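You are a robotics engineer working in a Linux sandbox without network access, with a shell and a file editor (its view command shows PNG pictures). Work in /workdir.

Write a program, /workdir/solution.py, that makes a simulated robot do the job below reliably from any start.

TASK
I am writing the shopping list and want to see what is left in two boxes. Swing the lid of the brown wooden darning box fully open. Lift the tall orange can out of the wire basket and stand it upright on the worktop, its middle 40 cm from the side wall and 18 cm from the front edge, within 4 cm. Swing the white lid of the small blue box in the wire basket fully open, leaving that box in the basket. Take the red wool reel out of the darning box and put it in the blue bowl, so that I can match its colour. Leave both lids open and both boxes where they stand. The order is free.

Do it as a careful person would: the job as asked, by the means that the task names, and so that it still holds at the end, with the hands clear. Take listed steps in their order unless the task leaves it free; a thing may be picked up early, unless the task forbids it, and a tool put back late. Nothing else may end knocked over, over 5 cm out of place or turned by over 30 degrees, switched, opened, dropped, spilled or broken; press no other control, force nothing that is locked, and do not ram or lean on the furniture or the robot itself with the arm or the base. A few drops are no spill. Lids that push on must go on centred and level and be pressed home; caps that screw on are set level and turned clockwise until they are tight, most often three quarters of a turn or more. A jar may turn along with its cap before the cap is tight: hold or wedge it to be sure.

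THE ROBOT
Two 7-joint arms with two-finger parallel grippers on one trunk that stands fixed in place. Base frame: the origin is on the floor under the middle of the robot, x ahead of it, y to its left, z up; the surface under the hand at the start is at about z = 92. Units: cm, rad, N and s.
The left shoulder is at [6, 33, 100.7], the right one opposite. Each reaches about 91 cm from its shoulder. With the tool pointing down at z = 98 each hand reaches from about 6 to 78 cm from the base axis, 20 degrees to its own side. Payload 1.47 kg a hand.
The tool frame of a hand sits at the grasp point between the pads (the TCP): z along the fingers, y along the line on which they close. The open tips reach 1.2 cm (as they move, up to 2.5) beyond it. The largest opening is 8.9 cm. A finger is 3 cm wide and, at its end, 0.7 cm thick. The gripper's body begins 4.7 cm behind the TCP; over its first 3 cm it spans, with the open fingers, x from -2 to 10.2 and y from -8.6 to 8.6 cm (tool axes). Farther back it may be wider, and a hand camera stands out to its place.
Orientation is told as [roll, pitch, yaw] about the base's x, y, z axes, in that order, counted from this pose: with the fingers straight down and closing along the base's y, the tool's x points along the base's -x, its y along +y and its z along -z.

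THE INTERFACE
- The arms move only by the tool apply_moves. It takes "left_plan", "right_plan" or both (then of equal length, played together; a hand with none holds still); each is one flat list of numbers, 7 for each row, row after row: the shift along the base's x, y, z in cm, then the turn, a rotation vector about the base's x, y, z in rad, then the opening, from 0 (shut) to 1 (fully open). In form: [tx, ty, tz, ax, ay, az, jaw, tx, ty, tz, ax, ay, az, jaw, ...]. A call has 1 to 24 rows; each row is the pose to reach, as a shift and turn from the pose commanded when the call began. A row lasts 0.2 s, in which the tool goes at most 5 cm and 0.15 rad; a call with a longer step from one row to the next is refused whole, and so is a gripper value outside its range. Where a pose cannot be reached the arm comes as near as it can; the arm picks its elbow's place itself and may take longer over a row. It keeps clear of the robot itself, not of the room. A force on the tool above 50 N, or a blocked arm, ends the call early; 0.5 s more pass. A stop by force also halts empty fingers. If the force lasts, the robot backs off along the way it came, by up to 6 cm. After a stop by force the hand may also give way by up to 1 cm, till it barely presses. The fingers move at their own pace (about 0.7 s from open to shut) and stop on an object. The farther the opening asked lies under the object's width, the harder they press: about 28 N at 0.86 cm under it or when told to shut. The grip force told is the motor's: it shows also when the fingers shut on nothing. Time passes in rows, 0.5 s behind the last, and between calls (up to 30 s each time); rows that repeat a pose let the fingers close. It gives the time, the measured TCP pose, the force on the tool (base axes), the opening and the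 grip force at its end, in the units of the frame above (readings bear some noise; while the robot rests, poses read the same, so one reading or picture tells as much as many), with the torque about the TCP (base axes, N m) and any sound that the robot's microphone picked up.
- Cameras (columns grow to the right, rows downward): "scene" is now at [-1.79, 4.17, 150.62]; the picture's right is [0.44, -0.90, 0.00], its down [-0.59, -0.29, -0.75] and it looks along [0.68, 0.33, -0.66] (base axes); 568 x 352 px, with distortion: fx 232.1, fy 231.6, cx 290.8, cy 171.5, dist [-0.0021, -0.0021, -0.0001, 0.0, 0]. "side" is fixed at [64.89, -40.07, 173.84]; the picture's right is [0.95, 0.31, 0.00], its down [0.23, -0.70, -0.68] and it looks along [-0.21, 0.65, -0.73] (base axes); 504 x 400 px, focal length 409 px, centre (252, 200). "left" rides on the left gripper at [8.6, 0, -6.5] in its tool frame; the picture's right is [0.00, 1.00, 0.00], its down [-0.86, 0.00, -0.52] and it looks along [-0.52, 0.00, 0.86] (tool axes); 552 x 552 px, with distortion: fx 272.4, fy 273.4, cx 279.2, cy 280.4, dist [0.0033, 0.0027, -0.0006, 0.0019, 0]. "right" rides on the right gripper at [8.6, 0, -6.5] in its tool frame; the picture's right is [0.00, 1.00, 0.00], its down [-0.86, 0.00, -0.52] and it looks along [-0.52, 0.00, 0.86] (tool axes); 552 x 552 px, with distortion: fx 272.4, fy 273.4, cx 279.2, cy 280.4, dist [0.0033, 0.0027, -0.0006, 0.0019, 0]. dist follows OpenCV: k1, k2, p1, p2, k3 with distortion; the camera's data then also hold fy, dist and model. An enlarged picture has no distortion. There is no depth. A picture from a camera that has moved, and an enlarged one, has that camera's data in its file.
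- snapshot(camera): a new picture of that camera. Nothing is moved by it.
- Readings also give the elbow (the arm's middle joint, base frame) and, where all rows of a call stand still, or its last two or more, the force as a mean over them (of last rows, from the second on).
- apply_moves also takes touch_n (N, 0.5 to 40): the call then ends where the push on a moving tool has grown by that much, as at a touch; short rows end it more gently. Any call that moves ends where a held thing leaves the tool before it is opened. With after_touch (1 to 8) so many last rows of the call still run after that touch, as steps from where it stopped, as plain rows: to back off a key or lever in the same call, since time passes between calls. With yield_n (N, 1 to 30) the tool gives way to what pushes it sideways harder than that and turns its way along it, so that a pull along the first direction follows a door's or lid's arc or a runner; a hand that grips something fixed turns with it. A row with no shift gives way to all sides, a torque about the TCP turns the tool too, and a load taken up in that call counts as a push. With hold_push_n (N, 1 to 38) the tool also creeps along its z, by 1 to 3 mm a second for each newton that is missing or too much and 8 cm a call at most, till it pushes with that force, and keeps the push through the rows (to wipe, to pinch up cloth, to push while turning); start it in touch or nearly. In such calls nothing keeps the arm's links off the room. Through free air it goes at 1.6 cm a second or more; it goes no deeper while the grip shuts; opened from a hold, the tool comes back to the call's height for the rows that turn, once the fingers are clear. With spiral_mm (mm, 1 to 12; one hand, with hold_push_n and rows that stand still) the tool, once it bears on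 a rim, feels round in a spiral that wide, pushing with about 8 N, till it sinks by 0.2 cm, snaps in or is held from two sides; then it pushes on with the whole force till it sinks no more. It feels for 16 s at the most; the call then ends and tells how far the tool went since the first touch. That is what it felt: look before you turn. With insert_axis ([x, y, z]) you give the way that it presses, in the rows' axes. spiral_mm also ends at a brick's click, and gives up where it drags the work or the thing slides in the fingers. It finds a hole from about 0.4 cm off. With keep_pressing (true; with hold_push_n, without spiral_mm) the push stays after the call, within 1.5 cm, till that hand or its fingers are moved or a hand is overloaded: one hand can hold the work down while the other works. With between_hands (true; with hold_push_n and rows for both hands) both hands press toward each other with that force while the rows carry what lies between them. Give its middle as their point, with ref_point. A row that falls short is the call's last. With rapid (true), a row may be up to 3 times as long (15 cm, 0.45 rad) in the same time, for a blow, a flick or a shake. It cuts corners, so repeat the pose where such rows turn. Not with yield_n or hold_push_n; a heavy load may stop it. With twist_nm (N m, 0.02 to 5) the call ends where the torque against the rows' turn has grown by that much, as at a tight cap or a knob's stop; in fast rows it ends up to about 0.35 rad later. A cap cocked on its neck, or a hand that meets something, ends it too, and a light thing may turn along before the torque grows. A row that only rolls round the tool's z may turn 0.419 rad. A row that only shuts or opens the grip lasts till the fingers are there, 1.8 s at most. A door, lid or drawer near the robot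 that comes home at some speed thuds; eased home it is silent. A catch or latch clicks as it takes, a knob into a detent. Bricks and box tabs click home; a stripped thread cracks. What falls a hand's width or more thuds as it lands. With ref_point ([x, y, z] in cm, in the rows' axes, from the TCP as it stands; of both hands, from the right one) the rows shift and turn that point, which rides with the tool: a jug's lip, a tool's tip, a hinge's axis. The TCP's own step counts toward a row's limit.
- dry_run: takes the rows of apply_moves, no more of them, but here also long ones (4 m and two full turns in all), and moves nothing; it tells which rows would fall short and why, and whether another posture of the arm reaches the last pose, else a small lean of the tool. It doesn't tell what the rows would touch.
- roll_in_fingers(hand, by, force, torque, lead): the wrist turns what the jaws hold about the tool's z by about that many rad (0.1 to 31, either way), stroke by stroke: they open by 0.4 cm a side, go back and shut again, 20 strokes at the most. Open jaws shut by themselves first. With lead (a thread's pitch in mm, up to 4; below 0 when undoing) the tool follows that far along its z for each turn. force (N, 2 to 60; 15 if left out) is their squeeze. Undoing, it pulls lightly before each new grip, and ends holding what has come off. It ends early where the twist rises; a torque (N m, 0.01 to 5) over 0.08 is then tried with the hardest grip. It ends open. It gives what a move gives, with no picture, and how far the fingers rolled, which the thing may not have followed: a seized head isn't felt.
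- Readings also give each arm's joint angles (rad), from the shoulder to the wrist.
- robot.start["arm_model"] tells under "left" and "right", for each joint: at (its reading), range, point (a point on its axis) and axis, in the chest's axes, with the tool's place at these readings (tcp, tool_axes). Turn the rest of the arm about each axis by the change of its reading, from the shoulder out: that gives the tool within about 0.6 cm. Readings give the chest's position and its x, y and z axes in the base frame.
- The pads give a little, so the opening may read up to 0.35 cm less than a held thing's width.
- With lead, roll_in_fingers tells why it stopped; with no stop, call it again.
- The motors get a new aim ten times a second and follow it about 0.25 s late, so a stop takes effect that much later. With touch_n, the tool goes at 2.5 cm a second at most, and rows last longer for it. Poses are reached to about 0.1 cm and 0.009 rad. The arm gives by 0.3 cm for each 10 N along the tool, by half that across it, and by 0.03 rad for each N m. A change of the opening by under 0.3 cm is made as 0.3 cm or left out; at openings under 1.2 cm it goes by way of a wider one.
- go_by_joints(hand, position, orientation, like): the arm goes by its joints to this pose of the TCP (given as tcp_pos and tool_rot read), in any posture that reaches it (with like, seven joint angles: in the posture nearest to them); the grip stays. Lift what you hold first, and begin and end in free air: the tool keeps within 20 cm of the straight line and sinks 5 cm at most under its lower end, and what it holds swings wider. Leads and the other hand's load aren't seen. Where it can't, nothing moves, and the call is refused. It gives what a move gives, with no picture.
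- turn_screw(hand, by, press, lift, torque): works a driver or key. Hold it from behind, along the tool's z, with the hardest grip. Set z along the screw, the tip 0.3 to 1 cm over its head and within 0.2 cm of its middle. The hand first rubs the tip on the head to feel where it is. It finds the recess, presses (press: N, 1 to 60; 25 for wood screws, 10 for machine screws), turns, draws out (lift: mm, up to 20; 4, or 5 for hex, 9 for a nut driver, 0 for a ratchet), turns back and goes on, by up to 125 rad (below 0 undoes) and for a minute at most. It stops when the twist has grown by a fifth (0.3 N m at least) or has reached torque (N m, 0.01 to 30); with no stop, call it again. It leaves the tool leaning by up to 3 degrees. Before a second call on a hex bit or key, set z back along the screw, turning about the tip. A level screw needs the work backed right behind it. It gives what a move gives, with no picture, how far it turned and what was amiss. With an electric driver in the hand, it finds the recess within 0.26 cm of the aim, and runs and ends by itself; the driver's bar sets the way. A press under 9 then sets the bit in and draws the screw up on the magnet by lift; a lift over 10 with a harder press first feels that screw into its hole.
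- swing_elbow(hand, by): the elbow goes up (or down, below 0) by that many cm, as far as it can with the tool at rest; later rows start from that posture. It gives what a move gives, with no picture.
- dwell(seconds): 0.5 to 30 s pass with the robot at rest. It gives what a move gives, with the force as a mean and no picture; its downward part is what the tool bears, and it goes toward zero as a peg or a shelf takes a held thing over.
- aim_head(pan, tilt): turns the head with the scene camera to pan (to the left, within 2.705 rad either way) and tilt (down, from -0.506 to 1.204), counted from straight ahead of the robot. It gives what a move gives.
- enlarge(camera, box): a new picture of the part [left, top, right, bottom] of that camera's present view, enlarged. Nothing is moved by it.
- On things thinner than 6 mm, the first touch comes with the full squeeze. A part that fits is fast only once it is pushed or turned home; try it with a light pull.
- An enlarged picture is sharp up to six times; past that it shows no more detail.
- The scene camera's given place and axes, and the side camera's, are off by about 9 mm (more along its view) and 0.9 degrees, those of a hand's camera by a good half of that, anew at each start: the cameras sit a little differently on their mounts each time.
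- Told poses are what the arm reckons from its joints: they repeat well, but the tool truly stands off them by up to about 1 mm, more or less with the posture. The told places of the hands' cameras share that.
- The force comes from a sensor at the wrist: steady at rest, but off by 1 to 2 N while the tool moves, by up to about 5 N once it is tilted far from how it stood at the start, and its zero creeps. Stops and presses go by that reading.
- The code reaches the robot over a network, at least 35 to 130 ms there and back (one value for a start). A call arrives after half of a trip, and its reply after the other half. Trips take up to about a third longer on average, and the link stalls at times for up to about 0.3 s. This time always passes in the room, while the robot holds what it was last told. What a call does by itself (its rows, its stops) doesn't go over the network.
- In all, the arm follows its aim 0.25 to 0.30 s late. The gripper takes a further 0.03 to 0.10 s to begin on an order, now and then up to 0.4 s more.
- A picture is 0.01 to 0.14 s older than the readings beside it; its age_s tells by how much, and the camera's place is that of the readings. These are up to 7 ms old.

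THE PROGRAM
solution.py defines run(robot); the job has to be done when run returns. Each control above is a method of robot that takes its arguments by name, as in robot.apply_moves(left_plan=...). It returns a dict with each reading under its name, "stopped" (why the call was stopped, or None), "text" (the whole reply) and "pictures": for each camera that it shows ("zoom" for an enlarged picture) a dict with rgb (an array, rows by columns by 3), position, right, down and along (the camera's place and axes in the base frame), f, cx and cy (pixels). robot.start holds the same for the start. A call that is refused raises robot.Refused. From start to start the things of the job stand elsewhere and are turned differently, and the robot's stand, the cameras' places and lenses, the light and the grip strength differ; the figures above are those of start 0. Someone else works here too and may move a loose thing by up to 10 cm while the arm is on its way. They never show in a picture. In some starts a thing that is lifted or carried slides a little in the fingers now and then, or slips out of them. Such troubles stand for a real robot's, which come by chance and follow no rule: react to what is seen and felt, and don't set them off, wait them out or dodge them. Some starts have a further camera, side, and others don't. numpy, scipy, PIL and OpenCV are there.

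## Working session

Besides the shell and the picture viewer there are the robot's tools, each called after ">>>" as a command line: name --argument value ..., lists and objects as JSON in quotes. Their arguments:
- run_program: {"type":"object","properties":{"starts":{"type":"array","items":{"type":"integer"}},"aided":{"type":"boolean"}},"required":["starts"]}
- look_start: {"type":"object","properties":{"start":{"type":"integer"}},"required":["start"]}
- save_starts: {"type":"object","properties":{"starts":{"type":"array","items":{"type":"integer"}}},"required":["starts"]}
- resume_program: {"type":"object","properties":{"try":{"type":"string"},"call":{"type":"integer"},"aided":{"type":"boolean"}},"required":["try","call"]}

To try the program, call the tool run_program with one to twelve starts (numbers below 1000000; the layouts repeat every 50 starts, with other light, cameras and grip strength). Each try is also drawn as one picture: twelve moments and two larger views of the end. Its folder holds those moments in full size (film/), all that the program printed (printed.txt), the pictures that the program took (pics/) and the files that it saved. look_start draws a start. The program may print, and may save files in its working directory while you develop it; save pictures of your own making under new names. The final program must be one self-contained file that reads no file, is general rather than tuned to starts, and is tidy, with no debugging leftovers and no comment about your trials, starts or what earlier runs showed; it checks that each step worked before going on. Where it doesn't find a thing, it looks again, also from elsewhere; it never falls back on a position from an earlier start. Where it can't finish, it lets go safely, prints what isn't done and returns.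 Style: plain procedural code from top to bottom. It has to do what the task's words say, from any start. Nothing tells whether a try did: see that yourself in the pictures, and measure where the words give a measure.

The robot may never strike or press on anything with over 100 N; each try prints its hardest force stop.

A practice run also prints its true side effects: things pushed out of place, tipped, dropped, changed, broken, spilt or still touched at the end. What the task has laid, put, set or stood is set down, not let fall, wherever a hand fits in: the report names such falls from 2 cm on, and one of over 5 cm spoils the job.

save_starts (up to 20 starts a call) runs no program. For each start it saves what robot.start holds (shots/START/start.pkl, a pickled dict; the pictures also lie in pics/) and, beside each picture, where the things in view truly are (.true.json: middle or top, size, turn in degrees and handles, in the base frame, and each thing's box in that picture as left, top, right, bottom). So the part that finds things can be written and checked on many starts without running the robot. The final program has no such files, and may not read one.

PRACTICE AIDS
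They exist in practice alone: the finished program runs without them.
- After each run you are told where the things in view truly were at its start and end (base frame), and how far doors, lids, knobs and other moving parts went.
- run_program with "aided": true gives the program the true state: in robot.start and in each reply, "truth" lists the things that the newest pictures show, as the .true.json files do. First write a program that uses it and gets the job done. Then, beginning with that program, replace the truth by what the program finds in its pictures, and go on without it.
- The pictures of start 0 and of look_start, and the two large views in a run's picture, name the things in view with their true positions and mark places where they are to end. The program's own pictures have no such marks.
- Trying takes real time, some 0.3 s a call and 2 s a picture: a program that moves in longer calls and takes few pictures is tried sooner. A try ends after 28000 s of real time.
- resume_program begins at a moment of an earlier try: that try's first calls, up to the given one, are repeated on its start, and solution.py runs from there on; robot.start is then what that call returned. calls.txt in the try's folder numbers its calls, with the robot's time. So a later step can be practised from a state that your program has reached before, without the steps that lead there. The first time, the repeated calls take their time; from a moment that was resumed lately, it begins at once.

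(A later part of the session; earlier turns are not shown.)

>>> run_program --starts '[158,159,160,161,162,163,164,165,166,167,168,169]'

```text
start 158: the program ran to its end; ended at 182 s after 150 calls; force stops 0; side effects: none; picture: runs/029_start158/film.png
truly, at the start (base frame, cm): darning box lid middle [37.0, 3.0, 99.4], turned to -0.0 degrees (shut 0.0, open 105.0); deodorant can middle [65.0, 47.1, 102.5], turned -40.0 degrees; corner worktop top [45.0, 15.0, 92.0], turned -90.0 degrees; cotton bud box lid middle [57.5, 53.9, 99.9], turned to 24.3 degrees (shut 0.0, open 110.0); wool bowl top [51.4, 23.0, 92.5], turned -90.0 degrees; darning box middle [37.4, 3.0, 95.5], turned -90.0 degrees; wool bowl middle [51.4, 23.0, 94.0], turned -90.0 degrees; deodorant can button middle [65.0, 47.1, 113.4], slid to -0.0 (shut 0.0, open 0.3)
truly, at the end (base frame, cm): darning box lid middle [47.4, 2.9, 106.7], turned to 105.0 degrees (shut 0.0, open 105.0); deodorant can middle [39.7, 24.8, 102.1], turned -17.0 degrees; corner worktop top [45.0, 15.0, 92.0], turned -90.0 degrees; cotton bud box lid middle [64.0, 54.0, 101.6], turned to 110.0 degrees (shut 0.0, open 110.0); darning wool reel middle [51.3, 23.1, 93.3], turned -104.0 degrees; wool bowl top [51.4, 23.0, 92.5], turned -90.0 degrees; deodorant can button middle [39.7, 24.8, 113.0], slid to -0.0 (shut 0.0, open 0.3); darning box middle [37.6, 3.0, 95.5], turned -90.0 degrees; darning wool reel middle [34.5, 5.6, 93.3], turned 58.0 degrees; darning wool reel middle [34.4, 0.1, 93.3], turned -19.0 degrees; darning wool reel middle [40.8, 5.5, 93.3], turned -122.0 degrees; darning wool reel middle [40.8, 0.3, 93.3], turned -14.0 degrees; darning wool reel middle [34.3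, 11.4, 93.3], turned -123.0 degrees; darning wool reel middle [40.8, 11.3, 93.3], turned -41.0 degrees; darning wool reel middle [40.7, -5.5, 93.3], turned -140.0 degrees; wool bowl middle [51.4, 23.0, 94.0], turned -90.0 degrees
truly, parts that move: darning box lid turns from 0 (shut) to 105 (open) degrees: -0 at the start, -0 to 105 on the way, 105 at the end; cotton bud box lid turns from 0 (shut) to 110 (open) degrees: 24.3 at the start, 24.2 to 110 on the way, 110 at the end; deodorant can button slides from 0 (shut) to 3 (open) mm: -0 at the start, -0 to -0 on the way, -0 at the end; air freshener can button slides from 0 (shut) to 3 (open) mm: -0 at the start, -0 to -0 on the way, -0 at the end; hand soap bottle pump slides from 0 (shut) to 13 (open) mm: -0 at the start, -0 to -0 on the way, -0 at the end
Done.

start 159: the program ran to its end; ended at 184 s after 151 calls; force stops 0; side effects: none; picture: runs/029_start159/film.png
truly, at the start (base frame, cm): darning box lid middle [56.6, 0.8, 99.4], turned to -0.0 degrees (shut 0.0, open 105.0); deodorant can middle [84.6, 44.9, 102.5], turned -40.0 degrees; corner worktop top [55.0, 20.0, 92.0], turned -90.0 degrees; cotton bud box lid middle [77.1, 51.7, 99.9], turned to 24.3 degrees (shut 0.0, open 110.0); wool bowl top [71.0, 20.8, 92.5], turned -90.0 degrees; darning box middle [57.0, 0.8, 95.5], turned -90.0 degrees
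truly, at the end (base frame, cm): darning box lid middle [67.0, 0.7, 106.7], turned to 105.0 degrees (shut 0.0, open 105.0); deodorant can middle [49.7, 30.0, 102.1], turned -27.0 degrees; corner worktop top [55.0, 20.0, 92.0], turned -90.0 degrees; cotton bud box lid middle [83.6, 51.8, 101.6], turned to 110.0 degrees (shut 0.0, open 110.0); darning wool reel middle [71.0, 21.0, 93.3], turned -104.0 degrees; wool bowl top [71.0, 20.8, 92.5], turned -90.0 degrees; darning box middle [57.2, 0.8, 95.5], turned -90.0 degrees; deodorant can button middle [49.7, 30.0, 113.0], slid to -0.0 (shut 0.0, open 0.3); darning wool reel middle [54.1, 3.4, 93.3], turned 57.0 degrees; darning wool reel middle [54.0, -2.0, 93.3], turned -19.0 degrees; darning wool reel middle [60.4, 3.4, 93.3], turned -122.0 degrees; darning wool reel middle [60.4, -1.8, 93.3], turned -14.0 degrees; darning wool reel middle [53.9, 9.2, 93.3], turned -123.0 degrees; darning wool reel middle [60.4, 9.1, 93.3], turned -41.0 degrees; darning wool reel middle [60.3, -7.7, 93.3], turned -141.0 degrees; hand soap bottle pump middle [90.2, 2.3, 108.4], slid to -0.0 (shut 0.0, open 1.3)
truly, parts that move: darning box lid turns from 0 (shut) to 105 (open) degrees: -0 at the start, -0 to 105 on the way, 105 at the end; cotton bud box lid turns from 0 (shut) to 110 (open) degrees: 24.3 at the start, 24.3 to 110 on the way, 110 at the end; deodorant can button slides from 0 (shut) to 3 (open) mm: -0 at the start, -0 to -0 on the way, -0 at the end; hand soap bottle pump slides from 0 (shut) to 13 (open) mm: -0 at the start, -0 to -0 on the way, -0 at the end; tap lever turns from 0 (shut) to 28 (open) degrees: -0 at the start, -0 to -0 on the way, -0 at the end; air freshener can button slides from 0 (shut) to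 3 (open) mm: -0 at the start, -0 to -0 on the way, -0 at the end
Done.

start 160: the program ran to its end; ended at 195 s after 151 calls; force stops 0; side effects: none; picture: runs/029_start160/film.png
truly, at the start (base frame, cm): darning box lid middle [56.6, 7.0, 99.4], turned to -0.0 degrees (shut 0.0, open 105.0); deodorant can middle [84.6, 51.1, 102.5], turned -40.0 degrees; corner worktop top [55.0, 25.0, 92.0], turned -90.0 degrees; cotton bud box lid middle [77.1, 57.9, 99.9], turned to 24.3 degrees (shut 0.0, open 110.0); wool bowl top [71.0, 27.0, 92.5], turned -90.0 degrees; darning box middle [57.0, 7.0, 95.5], turned -90.0 degrees
truly, at the end (base frame, cm): darning box lid middle [67.1, 6.9, 106.7], turned to 105.0 degrees (shut 0.0, open 105.0); deodorant can middle [50.0, 35.0, 102.1], turned -27.0 degrees; corner worktop top [55.0, 25.0, 92.0], turned -90.0 degrees; cotton bud box lid middle [83.7, 58.0, 101.6], turned to 110.0 degrees (shut 0.0, open 110.0); darning wool reel middle [70.9, 26.9, 93.3], turned -105.0 degrees; wool bowl top [71.0, 27.0, 92.5], turned -90.0 degrees; deodorant can button middle [50.0, 35.0, 113.0], slid to -0.0 (shut 0.0, open 0.3); darning box middle [57.3, 7.0, 95.5], turned -90.0 degrees; darning wool reel middle [54.2, 9.6, 93.3], turned 58.0 degrees; darning wool reel middle [54.1, 4.2, 93.3], turned -19.0 degrees; darning wool reel middle [60.5, 9.5, 93.3], turned -122.0 degrees; darning wool reel middle [60.6, 4.3, 93.3], turned -14.0 degrees; darning wool reel middle [54.1, 15.4, 93.3], turned -123.0 degrees; darning wool reel middle [60.6, 15.3, 93.3], turned -41.0 degrees; darning wool reel middle [60.4, -1.5, 93.3], turned -140.0 degrees; hand soap bottle pump middle [90.2, 7.3, 108.4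], slid to -0.0 (shut 0.0, open 1.3)
truly, parts that move: darning box lid turns from 0 (shut) to 105 (open) degrees: -0 at the start, -0 to 105 on the way, 105 at the end; cotton bud box lid turns from 0 (shut) to 110 (open) degrees: 24.3 at the start, 24.3 to 110 on the way, 110 at the end; deodorant can button slides from 0 (shut) to 3 (open) mm: -0 at the start, -0 to -0 on the way, -0 at the end; hand soap bottle pump slides from 0 (shut) to 13 (open) mm: -0 at the start, -0 to -0 on the way, -0 at the end; tap lever turns from 0 (shut) to 28 (open) degrees: -0 at the start, -0 to -0 on the way, -0 at the end; air freshener can button slides from 0 (shut) to 3 (open) mm: -0 at the start, -0 to -0 on the way, -0 at the end
Done.

start 161: the program ran to its end; ended at 186 s after 156 calls; force stops 0; side effects: none; picture: runs/029_start161/film.png
truly, at the start (base frame, cm): darning box lid middle [51.6, 10.3, 99.4], turned to -0.0 degrees (shut 0.0, open 105.0); deodorant can middle [79.6, 54.4, 102.5], turned -40.0 degrees; cotton bud box lid middle [72.1, 61.2, 99.9], turned to 24.3 degrees (shut 0.0, open 110.0); wool bowl top [66.0, 30.3, 92.5], turned -90.0 degrees; darning box middle [52.0, 10.3, 95.5], turned -90.0 degrees
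truly, at the end (base frame, cm): darning box lid middle [61.9, 10.2, 106.7], turned to 105.0 degrees (shut 0.0, open 105.0); deodorant can middle [44.7, 29.7, 102.1], turned -27.0 degrees; corner worktop top [50.0, 20.0, 92.0], turned -90.0 degrees; cotton bud box lid middle [78.6, 61.3, 101.6], turned to 110.0 degrees (shut 0.0, open 110.0); darning wool reel middle [65.9, 30.5, 93.3], turned -104.0 degrees; wool bowl top [66.0, 30.3, 92.5], turned -90.0 degrees; deodorant can button middle [44.7, 29.7, 113.0], slid to -0.0 (shut 0.0, open 0.3); darning box middle [52.2, 10.3, 95.5], turned -90.0 degrees; darning wool reel middle [49.0, 12.9, 93.3], turned 58.0 degrees; darning wool reel middle [48.9, 7.6, 93.3], turned -19.0 degrees; darning wool reel middle [55.3, 12.9, 93.3], turned -122.0 degrees; darning wool reel middle [55.4, 7.7, 93.3], turned -14.0 degrees; darning wool reel middle [48.9, 18.7, 93.3], turned -123.0 degrees; darning wool reel middle [55.4, 18.6, 93.3], turned -41.0 degrees; darning wool reel middle [55.2, 1.8, 93.3], turned -140.0 degrees; hand soap bottle pump middle [85.2, 2.3, 108.4], slid to -0.0 (shut 0.0, open 1.3)
truly, parts that move: darning box lid turns from 0 (shut) to 105 (open) degrees: -0 at the start, -0 to 105 on the way, 105 at the end; cotton bud box lid turns from 0 (shut) to 110 (open) degrees: 24.3 at the start, 24.3 to 110 on the way, 110 at the end; deodorant can button slides from 0 (shut) to 3 (open) mm: -0 at the start, -0 to -0 on the way, -0 at the end; hand soap bottle pump slides from 0 (shut) to 13 (open) mm: -0 at the start, -0 to -0 on the way, -0 at the end; air freshener can button slides from 0 (shut) to 3 (open) mm: -0 at the start, -0 to -0 on the way, -0 at the end
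Done.

start 162: the program ran to its end; ended at 176 s after 139 calls; force stops 0; side effects: none; picture: runs/029_start162/film.png
truly, at the start (base frame, cm): darning box lid middle [51.6, 3.2, 99.4], turned to -0.0 degrees (shut 0.0, open 105.0); deodorant can middle [79.6, 47.3, 102.5], turned -40.0 degrees; corner worktop top [50.0, 25.0, 92.0], turned -90.0 degrees; cotton bud box lid middle [72.1, 54.1, 99.9], turned to 24.3 degrees (shut 0.0, open 110.0); wool bowl top [66.0, 23.2, 92.5], turned -90.0 degrees; darning box middle [52.0, 3.2, 95.5], turned -90.0 degrees
truly, at the end (base frame, cm): darning box lid middle [62.0, 3.1, 106.7], turned to 105.0 degrees (shut 0.0, open 105.0); deodorant can middle [44.9, 35.1, 102.1], turned -27.0 degrees; corner worktop top [50.0, 25.0, 92.0], turned -90.0 degrees; cotton bud box lid middle [78.7, 54.1, 101.6], turned to 110.0 degrees (shut 0.0, open 110.0); darning wool reel middle [65.9, 23.3, 93.3], turned -104.0 degrees; wool bowl top [66.0, 23.2, 92.5], turned -90.0 degrees; darning box middle [52.2, 3.2, 95.5], turned -90.0 degrees; darning wool reel middle [49.1, 5.8, 93.3], turned 58.0 degrees; darning wool reel middle [49.0, 0.4, 93.3], turned -19.0 degrees; darning wool reel middle [55.4, 5.7, 93.3], turned -122.0 degrees; darning wool reel middle [55.4, 0.5, 93.3], turned -14.0 degrees; darning wool reel middle [48.9, 11.6, 93.3], turned -123.0 degrees; darning wool reel middle [55.4, 11.5, 93.3], turned -41.0 degrees; darning wool reel middle [55.3, -5.3, 93.3], turned -140.0 degrees; deodorant can button middle [44.9, 35.1, 113.0], slid to -0.0 (shut 0.0, open 0.3); hand soap bottle pump middle [85.2, 7.3, 108.4], slid to -0.0 (shut 0.0, open 1.3)
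truly, parts that move: darning box lid turns from 0 (shut) to 105 (open) degrees: -0 at the start, -0 to 105 on the way, 105 at the end; cotton bud box lid turns from 0 (shut) to 110 (open) degrees: 24.3 at the start, 24.3 to 110 on the way, 110 at the end; deodorant can button slides from 0 (shut) to 3 (open) mm: -0 at the start, -0 to -0 on the way, -0 at the end; hand soap bottle pump slides from 0 (shut) to 13 (open) mm: -0 at the start, -0 to -0 on the way, -0 at the end; tap lever turns from 0 (shut) to 28 (open) degrees: -0 at the start, -0 to -0 on the way, -0 at the end; tap spout turns from 0 (shut) to -70 (open) degrees: 0 at the start, 0 to 0 on the way, 0 at the end; air freshener can button slides from 0 (shut) to 3 (open) mm: -0 at the start, -0 to -0 on the way, -0 at the end
Done.

start 163: the program ran to its end; ended at 171 s after 143 calls; force stops 0; side effects: none; picture: runs/029_start163/film.png
truly, at the start (base frame, cm): darning box lid middle [46.6, 9.4, 99.4], turned to -0.0 degrees (shut 0.0, open 105.0); deodorant can middle [74.6, 53.5, 102.5], turned -40.0 degrees; corner worktop top [45.0, 25.0, 92.0], turned -90.0 degrees; cotton bud box lid middle [67.1, 60.3, 99.9], turned to 24.3 degrees (shut 0.0, open 110.0); wool bowl top [61.0, 29.4, 92.5], turned -90.0 degrees; darning box middle [47.0, 9.4, 95.5], turned -90.0 degrees
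truly, at the end (base frame, cm): darning box lid middle [56.9, 9.4, 106.7], turned to 105.0 degrees (shut 0.0, open 105.0); deodorant can middle [40.0, 34.9, 102.1], turned -28.0 degrees; corner worktop top [45.0, 25.0, 92.0], turned -90.0 degrees; cotton bud box lid middle [73.7, 60.4, 101.6], turned to 110.0 degrees (shut 0.0, open 110.0); darning wool reel middle [61.1, 29.5, 93.3], turned -104.0 degrees; wool bowl top [61.0, 29.4, 92.5], turned -90.0 degrees; deodorant can button middle [40.0, 34.9, 113.0], slid to -0.0 (shut 0.0, open 0.3); darning box middle [47.2, 9.4, 95.5], turned -90.0 degrees; darning wool reel middle [44.0, 11.9, 93.3], turned 58.0 degrees; darning wool reel middle [44.0, 6.5, 93.3], turned -19.0 degrees; darning wool reel middle [50.3, 11.9, 93.3], turned -122.0 degrees; darning wool reel middle [50.4, 6.8, 93.3], turned -14.0 degrees; darning wool reel middle [43.8, 17.7, 93.3], turned -123.0 degrees; darning wool reel middle [50.4, 17.7, 93.3], turned -41.0 degrees; darning wool reel middle [50.3, 0.9, 93.3], turned -140.0 degrees; hand soap bottle pump middle [80.2, 7.3, 108.4], slid to -0.0 (shut 0.0, open 1.3)
truly, parts that move: darning box lid turns from 0 (shut) to 105 (open) degrees: -0 at the start, -0 to 105 on the way, 105 at the end; cotton bud box lid turns from 0 (shut) to 110 (open) degrees: 24.3 at the start, 24.3 to 110 on the way, 110 at the end; deodorant can button slides from 0 (shut) to 3 (open) mm: -0 at the start, -0 to -0 on the way, -0 at the end; hand soap bottle pump slides from 0 (shut) to 13 (open) mm: -0 at the start, -0 to -0 on the way, -0 at the end; air freshener can button slides from 0 (shut) to 3 (open) mm: -0 at the start, -0 to -0 on the way, -0 at the end
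Done.

start 164: the program ran to its end; ended at 174 s after 141 calls; force stops 0; side effects: none; picture: runs/029_start164/film.png
truly, at the start (base frame, cm): darning box lid middle [56.6, 6.2, 99.4], turned to -0.0 degrees (shut 0.0, open 105.0); deodorant can middle [84.6, 50.3, 102.5], turned -40.0 degrees; corner worktop top [55.0, 25.0, 92.0], turned -90.0 degrees; cotton bud box lid middle [77.1, 57.1, 99.9], turned to 24.3 degrees (shut 0.0, open 110.0); wool bowl top [71.0, 26.2, 92.5], turned -90.0 degrees; darning box middle [57.0, 6.2, 95.5], turned -90.0 degrees
truly, at the end (base frame, cm): darning box lid middle [66.9, 6.2, 106.7], turned to 105.0 degrees (shut 0.0, open 105.0); deodorant can middle [49.7, 34.5, 102.1], turned -28.0 degrees; corner worktop top [55.0, 25.0, 92.0], turned -90.0 degrees; cotton bud box lid middle [83.6, 57.3, 101.6], turned to 110.0 degrees (shut 0.0, open 110.0); darning wool reel middle [70.9, 26.3, 93.3], turned -103.0 degrees; wool bowl top [71.0, 26.2, 92.5], turned -90.0 degrees; deodorant can button middle [49.7, 34.5, 113.0], slid to -0.0 (shut 0.0, open 0.3); darning box middle [57.1, 6.2, 95.5], turned -90.0 degrees; darning wool reel middle [54.0, 8.8, 93.3], turned 58.0 degrees; darning wool reel middle [54.0, 3.4, 93.3], turned -19.0 degrees; darning wool reel middle [60.3, 8.8, 93.3], turned -122.0 degrees; darning wool reel middle [60.3, 3.6, 93.3], turned -14.0 degrees; darning wool reel middle [53.8, 14.6, 93.3], turned -123.0 degrees; darning wool reel middle [60.4, 14.6, 93.3], turned -41.0 degrees; darning wool reel middle [60.2, -2.3, 93.3], turned -140.0 degrees; hand soap bottle pump middle [90.2, 7.3, 108.4], slid to -0.0 (shut 0.0, open 1.3)
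truly, parts that move: darning box lid turns from 0 (shut) to 105 (open) degrees: -0 at the start, -0 to 105 on the way, 105 at the end; cotton bud box lid turns from 0 (shut) to 110 (open) degrees: 24.3 at the start, 24.3 to 110 on the way, 110 at the end; deodorant can button slides from 0 (shut) to 3 (open) mm: -0 at the start, -0 to -0 on the way, -0 at the end; hand soap bottle pump slides from 0 (shut) to 13 (open) mm: -0 at the start, -0 to -0 on the way, -0 at the end; tap lever turns from 0 (shut) to 28 (open) degrees: -0 at the start, -0 to -0 on the way, -0 at the end; air freshener can button slides from 0 (shut) to 3 (open) mm: -0 at the start, -0 to -0 on the way, -0 at the end
Done.

start 165: the program ran to its end; ended at 180 s after 141 calls; force stops 0; side effects: none; picture: runs/029_start165/film.png
truly, at the start (base frame, cm): darning box lid middle [40.7, 3.0, 99.4], turned to -0.0 degrees (shut 0.0, open 105.0); deodorant can middle [68.7, 47.1, 102.5], turned -40.0 degrees; corner worktop top [45.0, 15.0, 92.0], turned -90.0 degrees; cotton bud box lid middle [61.2, 53.9, 99.9], turned to 24.3 degrees (shut 0.0, open 110.0); wool bowl top [55.1, 23.0, 92.5], turned -90.0 degrees; darning box middle [41.1, 3.0, 95.5], turned -90.0 degrees; wool bowl middle [55.1, 23.0, 94.0], turned -90.0 degrees
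truly, at the end (base frame, cm): darning box lid middle [51.0, 3.0, 106.7], turned to 105.0 degrees (shut 0.0, open 105.0); deodorant can middle [40.0, 24.7, 102.1], turned -29.0 degrees; corner worktop top [45.0, 15.0, 92.0], turned -90.0 degrees; cotton bud box lid middle [67.8, 54.0, 101.6], turned to 110.0 degrees (shut 0.0, open 110.0); darning wool reel middle [55.2, 22.8, 93.3], turned -104.0 degrees; wool bowl top [55.1, 23.0, 92.5], turned -90.0 degrees; deodorant can button middle [40.0, 24.7, 113.0], slid to -0.0 (shut 0.0, open 0.3); darning box middle [41.2, 3.0, 95.5], turned -90.0 degrees; darning wool reel middle [38.1, 5.6, 93.3], turned 58.0 degrees; darning wool reel middle [38.1, 0.2, 93.3], turned -19.0 degrees; darning wool reel middle [44.4, 5.6, 93.3], turned -122.0 degrees; darning wool reel middle [44.5, 0.4, 93.3], turned -14.0 degrees; darning wool reel middle [37.9, 11.4, 93.3], turned -123.0 degrees; darning wool reel middle [44.5, 11.3, 93.3], turned -41.0 degrees; darning wool reel middle [44.3, -5.5, 93.3], turned -140.0 degrees; wool bowl middle [55.1, 23.0, 94.0], turned -90.0 degrees
truly, parts that move: darning box lid turns from 0 (shut) to 105 (open) degrees: -0 at the start, -0 to 105 on the way, 105 at the end; cotton bud box lid turns from 0 (shut) to 110 (open) degrees: 24.3 at the start, 24.3 to 110 on the way, 110 at the end; deodorant can button slides from 0 (shut) to 3 (open) mm: -0 at the start, -0 to -0 on the way, -0 at the end; air freshener can button slides from 0 (shut) to 3 (open) mm: -0 at the start, -0 to -0 on the way, -0 at the end; hand soap bottle pump slides from 0 (shut) to 13 (open) mm: -0 at the start, -0 to -0 on the way, -0 at the end
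Done.

start 166: the program ran to its end; ended at 178 s after 143 calls; force stops 0; side effects: none; picture: runs/029_start166/film.png
truly, at the start (base frame, cm): darning box lid middle [50.0, 8.0, 99.4], turned to -0.0 degrees (shut 0.0, open 105.0); deodorant can middle [78.0, 52.1, 102.5], turned -40.0 degrees; corner worktop top [55.0, 20.0, 92.0], turned -90.0 degrees; cotton bud box lid middle [70.5, 58.9, 99.9], turned to 24.3 degrees (shut 0.0, open 110.0); wool bowl top [64.4, 28.0, 92.5], turned -90.0 degrees; darning box middle [50.4, 8.0, 95.5], turned -90.0 degrees
truly, at the end (base frame, cm): darning box lid middle [60.3, 8.0, 106.7], turned to 105.0 degrees (shut 0.0, open 105.0); deodorant can middle [49.8, 29.7, 102.1], turned -27.0 degrees; corner worktop top [55.0, 20.0, 92.0], turned -90.0 degrees; cotton bud box lid middle [77.1, 59.1, 101.6], turned to 110.0 degrees (shut 0.0, open 110.0); darning wool reel middle [64.4, 28.3, 93.3], turned -104.0 degrees; wool bowl top [64.4, 28.0, 92.5], turned -90.0 degrees; deodorant can button middle [49.8, 29.7, 113.0], slid to -0.0 (shut 0.0, open 0.3); darning box middle [50.6, 8.0, 95.5], turned -90.0 degrees; darning wool reel middle [47.4, 10.6, 93.3], turned 58.0 degrees; darning wool reel middle [47.4, 5.1, 93.3], turned -19.0 degrees; darning wool reel middle [53.7, 10.5, 93.3], turned -122.0 degrees; darning wool reel middle [53.8, 5.4, 93.3], turned -14.0 degrees; darning wool reel middle [47.3, 16.4, 93.3], turned -123.0 degrees; darning wool reel middle [53.8, 16.3, 93.3], turned -41.0 degrees; darning wool reel middle [53.7, -0.5, 93.3], turned -140.0 degrees; wool bowl middle [64.4, 28.0, 94.0], turned -90.0 degrees
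truly, parts that move: darning box lid turns from 0 (shut) to 105 (open) degrees: -0 at the start, -0 to 105 on the way, 105 at the end; cotton bud box lid turns from 0 (shut) to 110 (open) degrees: 24.3 at the start, 24.3 to 110 on the way, 110 at the end; deodorant can button slides from 0 (shut) to 3 (open) mm: -0 at the start, -0 to -0 on the way, -0 at the end; hand soap bottle pump slides from 0 (shut) to 13 (open) mm: -0 at the start, -0 to -0 on the way, -0 at the end; air freshener can button slides from 0 (shut) to 3 (open) mm: -0 at the start, -0 to -0 on the way, -0 at the end
Done.

start 167: the program ran to its end; ended at 173 s after 143 calls; force stops 0; side effects: none; picture: runs/029_start167/film.png
truly, at the start (base frame, cm): darning box lid middle [46.6, -0.5, 99.4], turned to -0.0 degrees (shut 0.0, open 105.0); deodorant can middle [74.6, 43.6, 102.5], turned -40.0 degrees; corner worktop top [45.0, 15.0, 92.0], turned -90.0 degrees; cotton bud box lid middle [67.1, 50.4, 99.9], turned to 24.3 degrees (shut 0.0, open 110.0); wool bowl top [61.0, 19.5, 92.5], turned -90.0 degrees; darning box middle [47.0, -0.5, 95.5], turned -90.0 degrees
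truly, at the end (base frame, cm): darning box lid middle [56.9, -0.5, 106.7], turned to 105.0 degrees (shut 0.0, open 105.0); deodorant can middle [39.7, 25.1, 102.1], turned -27.0 degrees; corner worktop top [45.0, 15.0, 92.0], turned -90.0 degrees; cotton bud box lid middle [73.6, 50.5, 101.6], turned to 110.0 degrees (shut 0.0, open 110.0); darning wool reel middle [61.1, 19.7, 93.3], turned -98.0 degrees; wool bowl top [61.0, 19.5, 92.5], turned -90.0 degrees; deodorant can button middle [39.7, 25.1, 113.0], slid to -0.0 (shut 0.0, open 0.3); darning box middle [47.1, -0.5, 95.5], turned -90.0 degrees; darning wool reel middle [44.0, 2.0, 93.3], turned 58.0 degrees; darning wool reel middle [44.0, -3.4, 93.3], turned -19.0 degrees; darning wool reel middle [50.3, 2.0, 93.3], turned -122.0 degrees; darning wool reel middle [50.4, -3.1, 93.3], turned -14.0 degrees; darning wool reel middle [43.8, 7.8, 93.3], turned -123.0 degrees; darning wool reel middle [50.3, 7.8, 93.3], turned -41.0 degrees; darning wool reel middle [50.3, -9.0, 93.3], turned -140.0 degrees; hand soap bottle pump middle [80.2, -2.7, 108.4], slid to -0.0 (shut 0.0, open 1.3)
truly, parts that move: darning box lid turns from 0 (shut) to 105 (open) degrees: -0 at the start, -0 to 105 on the way, 105 at the end; cotton bud box lid turns from 0 (shut) to 110 (open) degrees: 24.3 at the start, 24.3 to 110 on the way, 110 at the end; deodorant can button slides from 0 (shut) to 3 (open) mm: -0 at the start, -0 to -0 on the way, -0 at the end; air freshener can button slides from 0 (shut) to 3 (open) mm: -0 at the start, -0 to -0 on the way, -0 at the end; hand soap bottle pump slides from 0 (shut) to 13 (open) mm: -0 at the start, -0 to -0 on the way, -0 at the end
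Done.

start 168: the program ran to its end; ended at 179 s after 144 calls; force stops 0; side effects: none; picture: runs/029_start168/film.png
truly, at the start (base frame, cm): darning box lid middle [56.6, 3.8, 99.4], turned to -0.0 degrees (shut 0.0, open 105.0); deodorant can middle [84.6, 47.9, 102.5], turned -40.0 degrees; corner worktop top [55.0, 20.0, 92.0], turned -90.0 degrees; cotton bud box lid middle [77.1, 54.7, 99.9], turned to 24.3 degrees (shut 0.0, open 110.0); wool bowl top [71.0, 23.8, 92.5], turned -90.0 degrees; darning box middle [57.0, 3.8, 95.5], turned -90.0 degrees
truly, at the end (base frame, cm): darning box lid middle [66.9, 3.8, 106.7], turned to 105.0 degrees (shut 0.0, open 105.0); deodorant can middle [49.8, 29.6, 102.1], turned -28.0 degrees; corner worktop top [55.0, 20.0, 92.0], turned -90.0 degrees; cotton bud box lid middle [83.6, 54.8, 101.6], turned to 110.0 degrees (shut 0.0, open 110.0); darning wool reel middle [71.2, 23.7, 93.3], turned -104.0 degrees; wool bowl top [71.0, 23.8, 92.5], turned -90.0 degrees; deodorant can button middle [49.8, 29.6, 113.0], slid to -0.0 (shut 0.0, open 0.3); darning box middle [57.2, 3.8, 95.5], turned -90.0 degrees; darning wool reel middle [54.0, 6.4, 93.3], turned 58.0 degrees; darning wool reel middle [54.0, 1.0, 93.3], turned -19.0 degrees; darning wool reel middle [60.3, 6.4, 93.3], turned -122.0 degrees; darning wool reel middle [60.4, 1.2, 93.3], turned -14.0 degrees; darning wool reel middle [53.9, 12.2, 93.3], turned -123.0 degrees; darning wool reel middle [60.4, 12.1, 93.3], turned -41.0 degrees; darning wool reel middle [60.3, -4.7, 93.3], turned -140.0 degrees; hand soap bottle pump middle [90.2, 2.3, 108.4], slid to -0.0 (shut 0.0, open 1.3)
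truly, parts that move: darning box lid turns from 0 (shut) to 105 (open) degrees: -0 at the start, -0 to 105 on the way, 105 at the end; cotton bud box lid turns from 0 (shut) to 110 (open) degrees: 24.3 at the start, 24.3 to 110 on the way, 110 at the end; deodorant can button slides from 0 (shut) to 3 (open) mm: -0 at the start, -0 to -0 on the way, -0 at the end; hand soap bottle pump slides from 0 (shut) to 13 (open) mm: -0 at the start, -0 to -0 on the way, -0 at the end; air freshener can button slides from 0 (shut) to 3 (open) mm: -0 at the start, -0 to -0 on the way, -0 at the end
Done.

start 169: the program ran to its end; ended at 177 s after 143 calls; force stops 0; side effects: none; picture: runs/029_start169/film.png
truly, at the start (base frame, cm): darning box lid middle [42.6, 13.0, 99.4], turned to -0.0 degrees (shut 0.0, open 105.0); deodorant can middle [70.6, 57.1, 102.5], turned -40.0 degrees; corner worktop top [45.0, 25.0, 92.0], turned -90.0 degrees; cotton bud box lid middle [63.1, 63.9, 99.9], turned to 24.3 degrees (shut 0.0, open 110.0); wool bowl top [57.0, 33.0, 92.5], turned -90.0 degrees; darning box middle [43.0, 13.0, 95.5], turned -90.0 degrees
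truly, at the end (base frame, cm): darning box lid middle [53.0, 12.9, 106.7], turned to 105.0 degrees (shut 0.0, open 105.0); deodorant can middle [39.7, 34.8, 102.1], turned -27.0 degrees; corner worktop top [45.0, 25.0, 92.0], turned -90.0 degrees; cotton bud box lid middle [69.7, 64.0, 101.6], turned to 110.0 degrees (shut 0.0, open 110.0); darning wool reel middle [57.0, 33.1, 93.3], turned -104.0 degrees; wool bowl top [57.0, 33.0, 92.5], turned -90.0 degrees; deodorant can button middle [39.7, 34.8, 113.0], slid to -0.0 (shut 0.0, open 0.3); darning box middle [43.2, 13.0, 95.5], turned -90.0 degrees; darning wool reel middle [40.1, 15.6, 93.3], turned 58.0 degrees; darning wool reel middle [40.0, 10.2, 93.3], turned -19.0 degrees; darning wool reel middle [46.3, 15.5, 93.3], turned -122.0 degrees; darning wool reel middle [46.4, 10.3, 93.3], turned -14.0 degrees; darning wool reel middle [39.9, 21.4, 93.3], turned -123.0 degrees; darning wool reel middle [46.4, 21.3, 93.3], turned -41.0 degrees; darning wool reel middle [46.3, 4.5, 93.3], turned -140.0 degrees; wool bowl middle [57.0, 33.0, 94.0], turned -90.0 degrees
truly, parts that move: darning box lid turns from 0 (shut) to 105 (open) degrees: -0 at the start, -0 to 105 on the way, 105 at the end; cotton bud box lid turns from 0 (shut) to 110 (open) degrees: 24.3 at the start, 24.3 to 110 on the way, 110 at the end; deodorant can button slides from 0 (shut) to 3 (open) mm: -0 at the start, -0 to -0 on the way, -0 at the end; air freshener can button slides from 0 (shut) to 3 (open) mm: -0 at the start, -0 to -0 on the way, -0 at the end; hand soap bottle pump slides from 0 (shut) to 13 (open) mm: -0 at the start, -0 to -0 on the way, -0 at the end
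Done.
```

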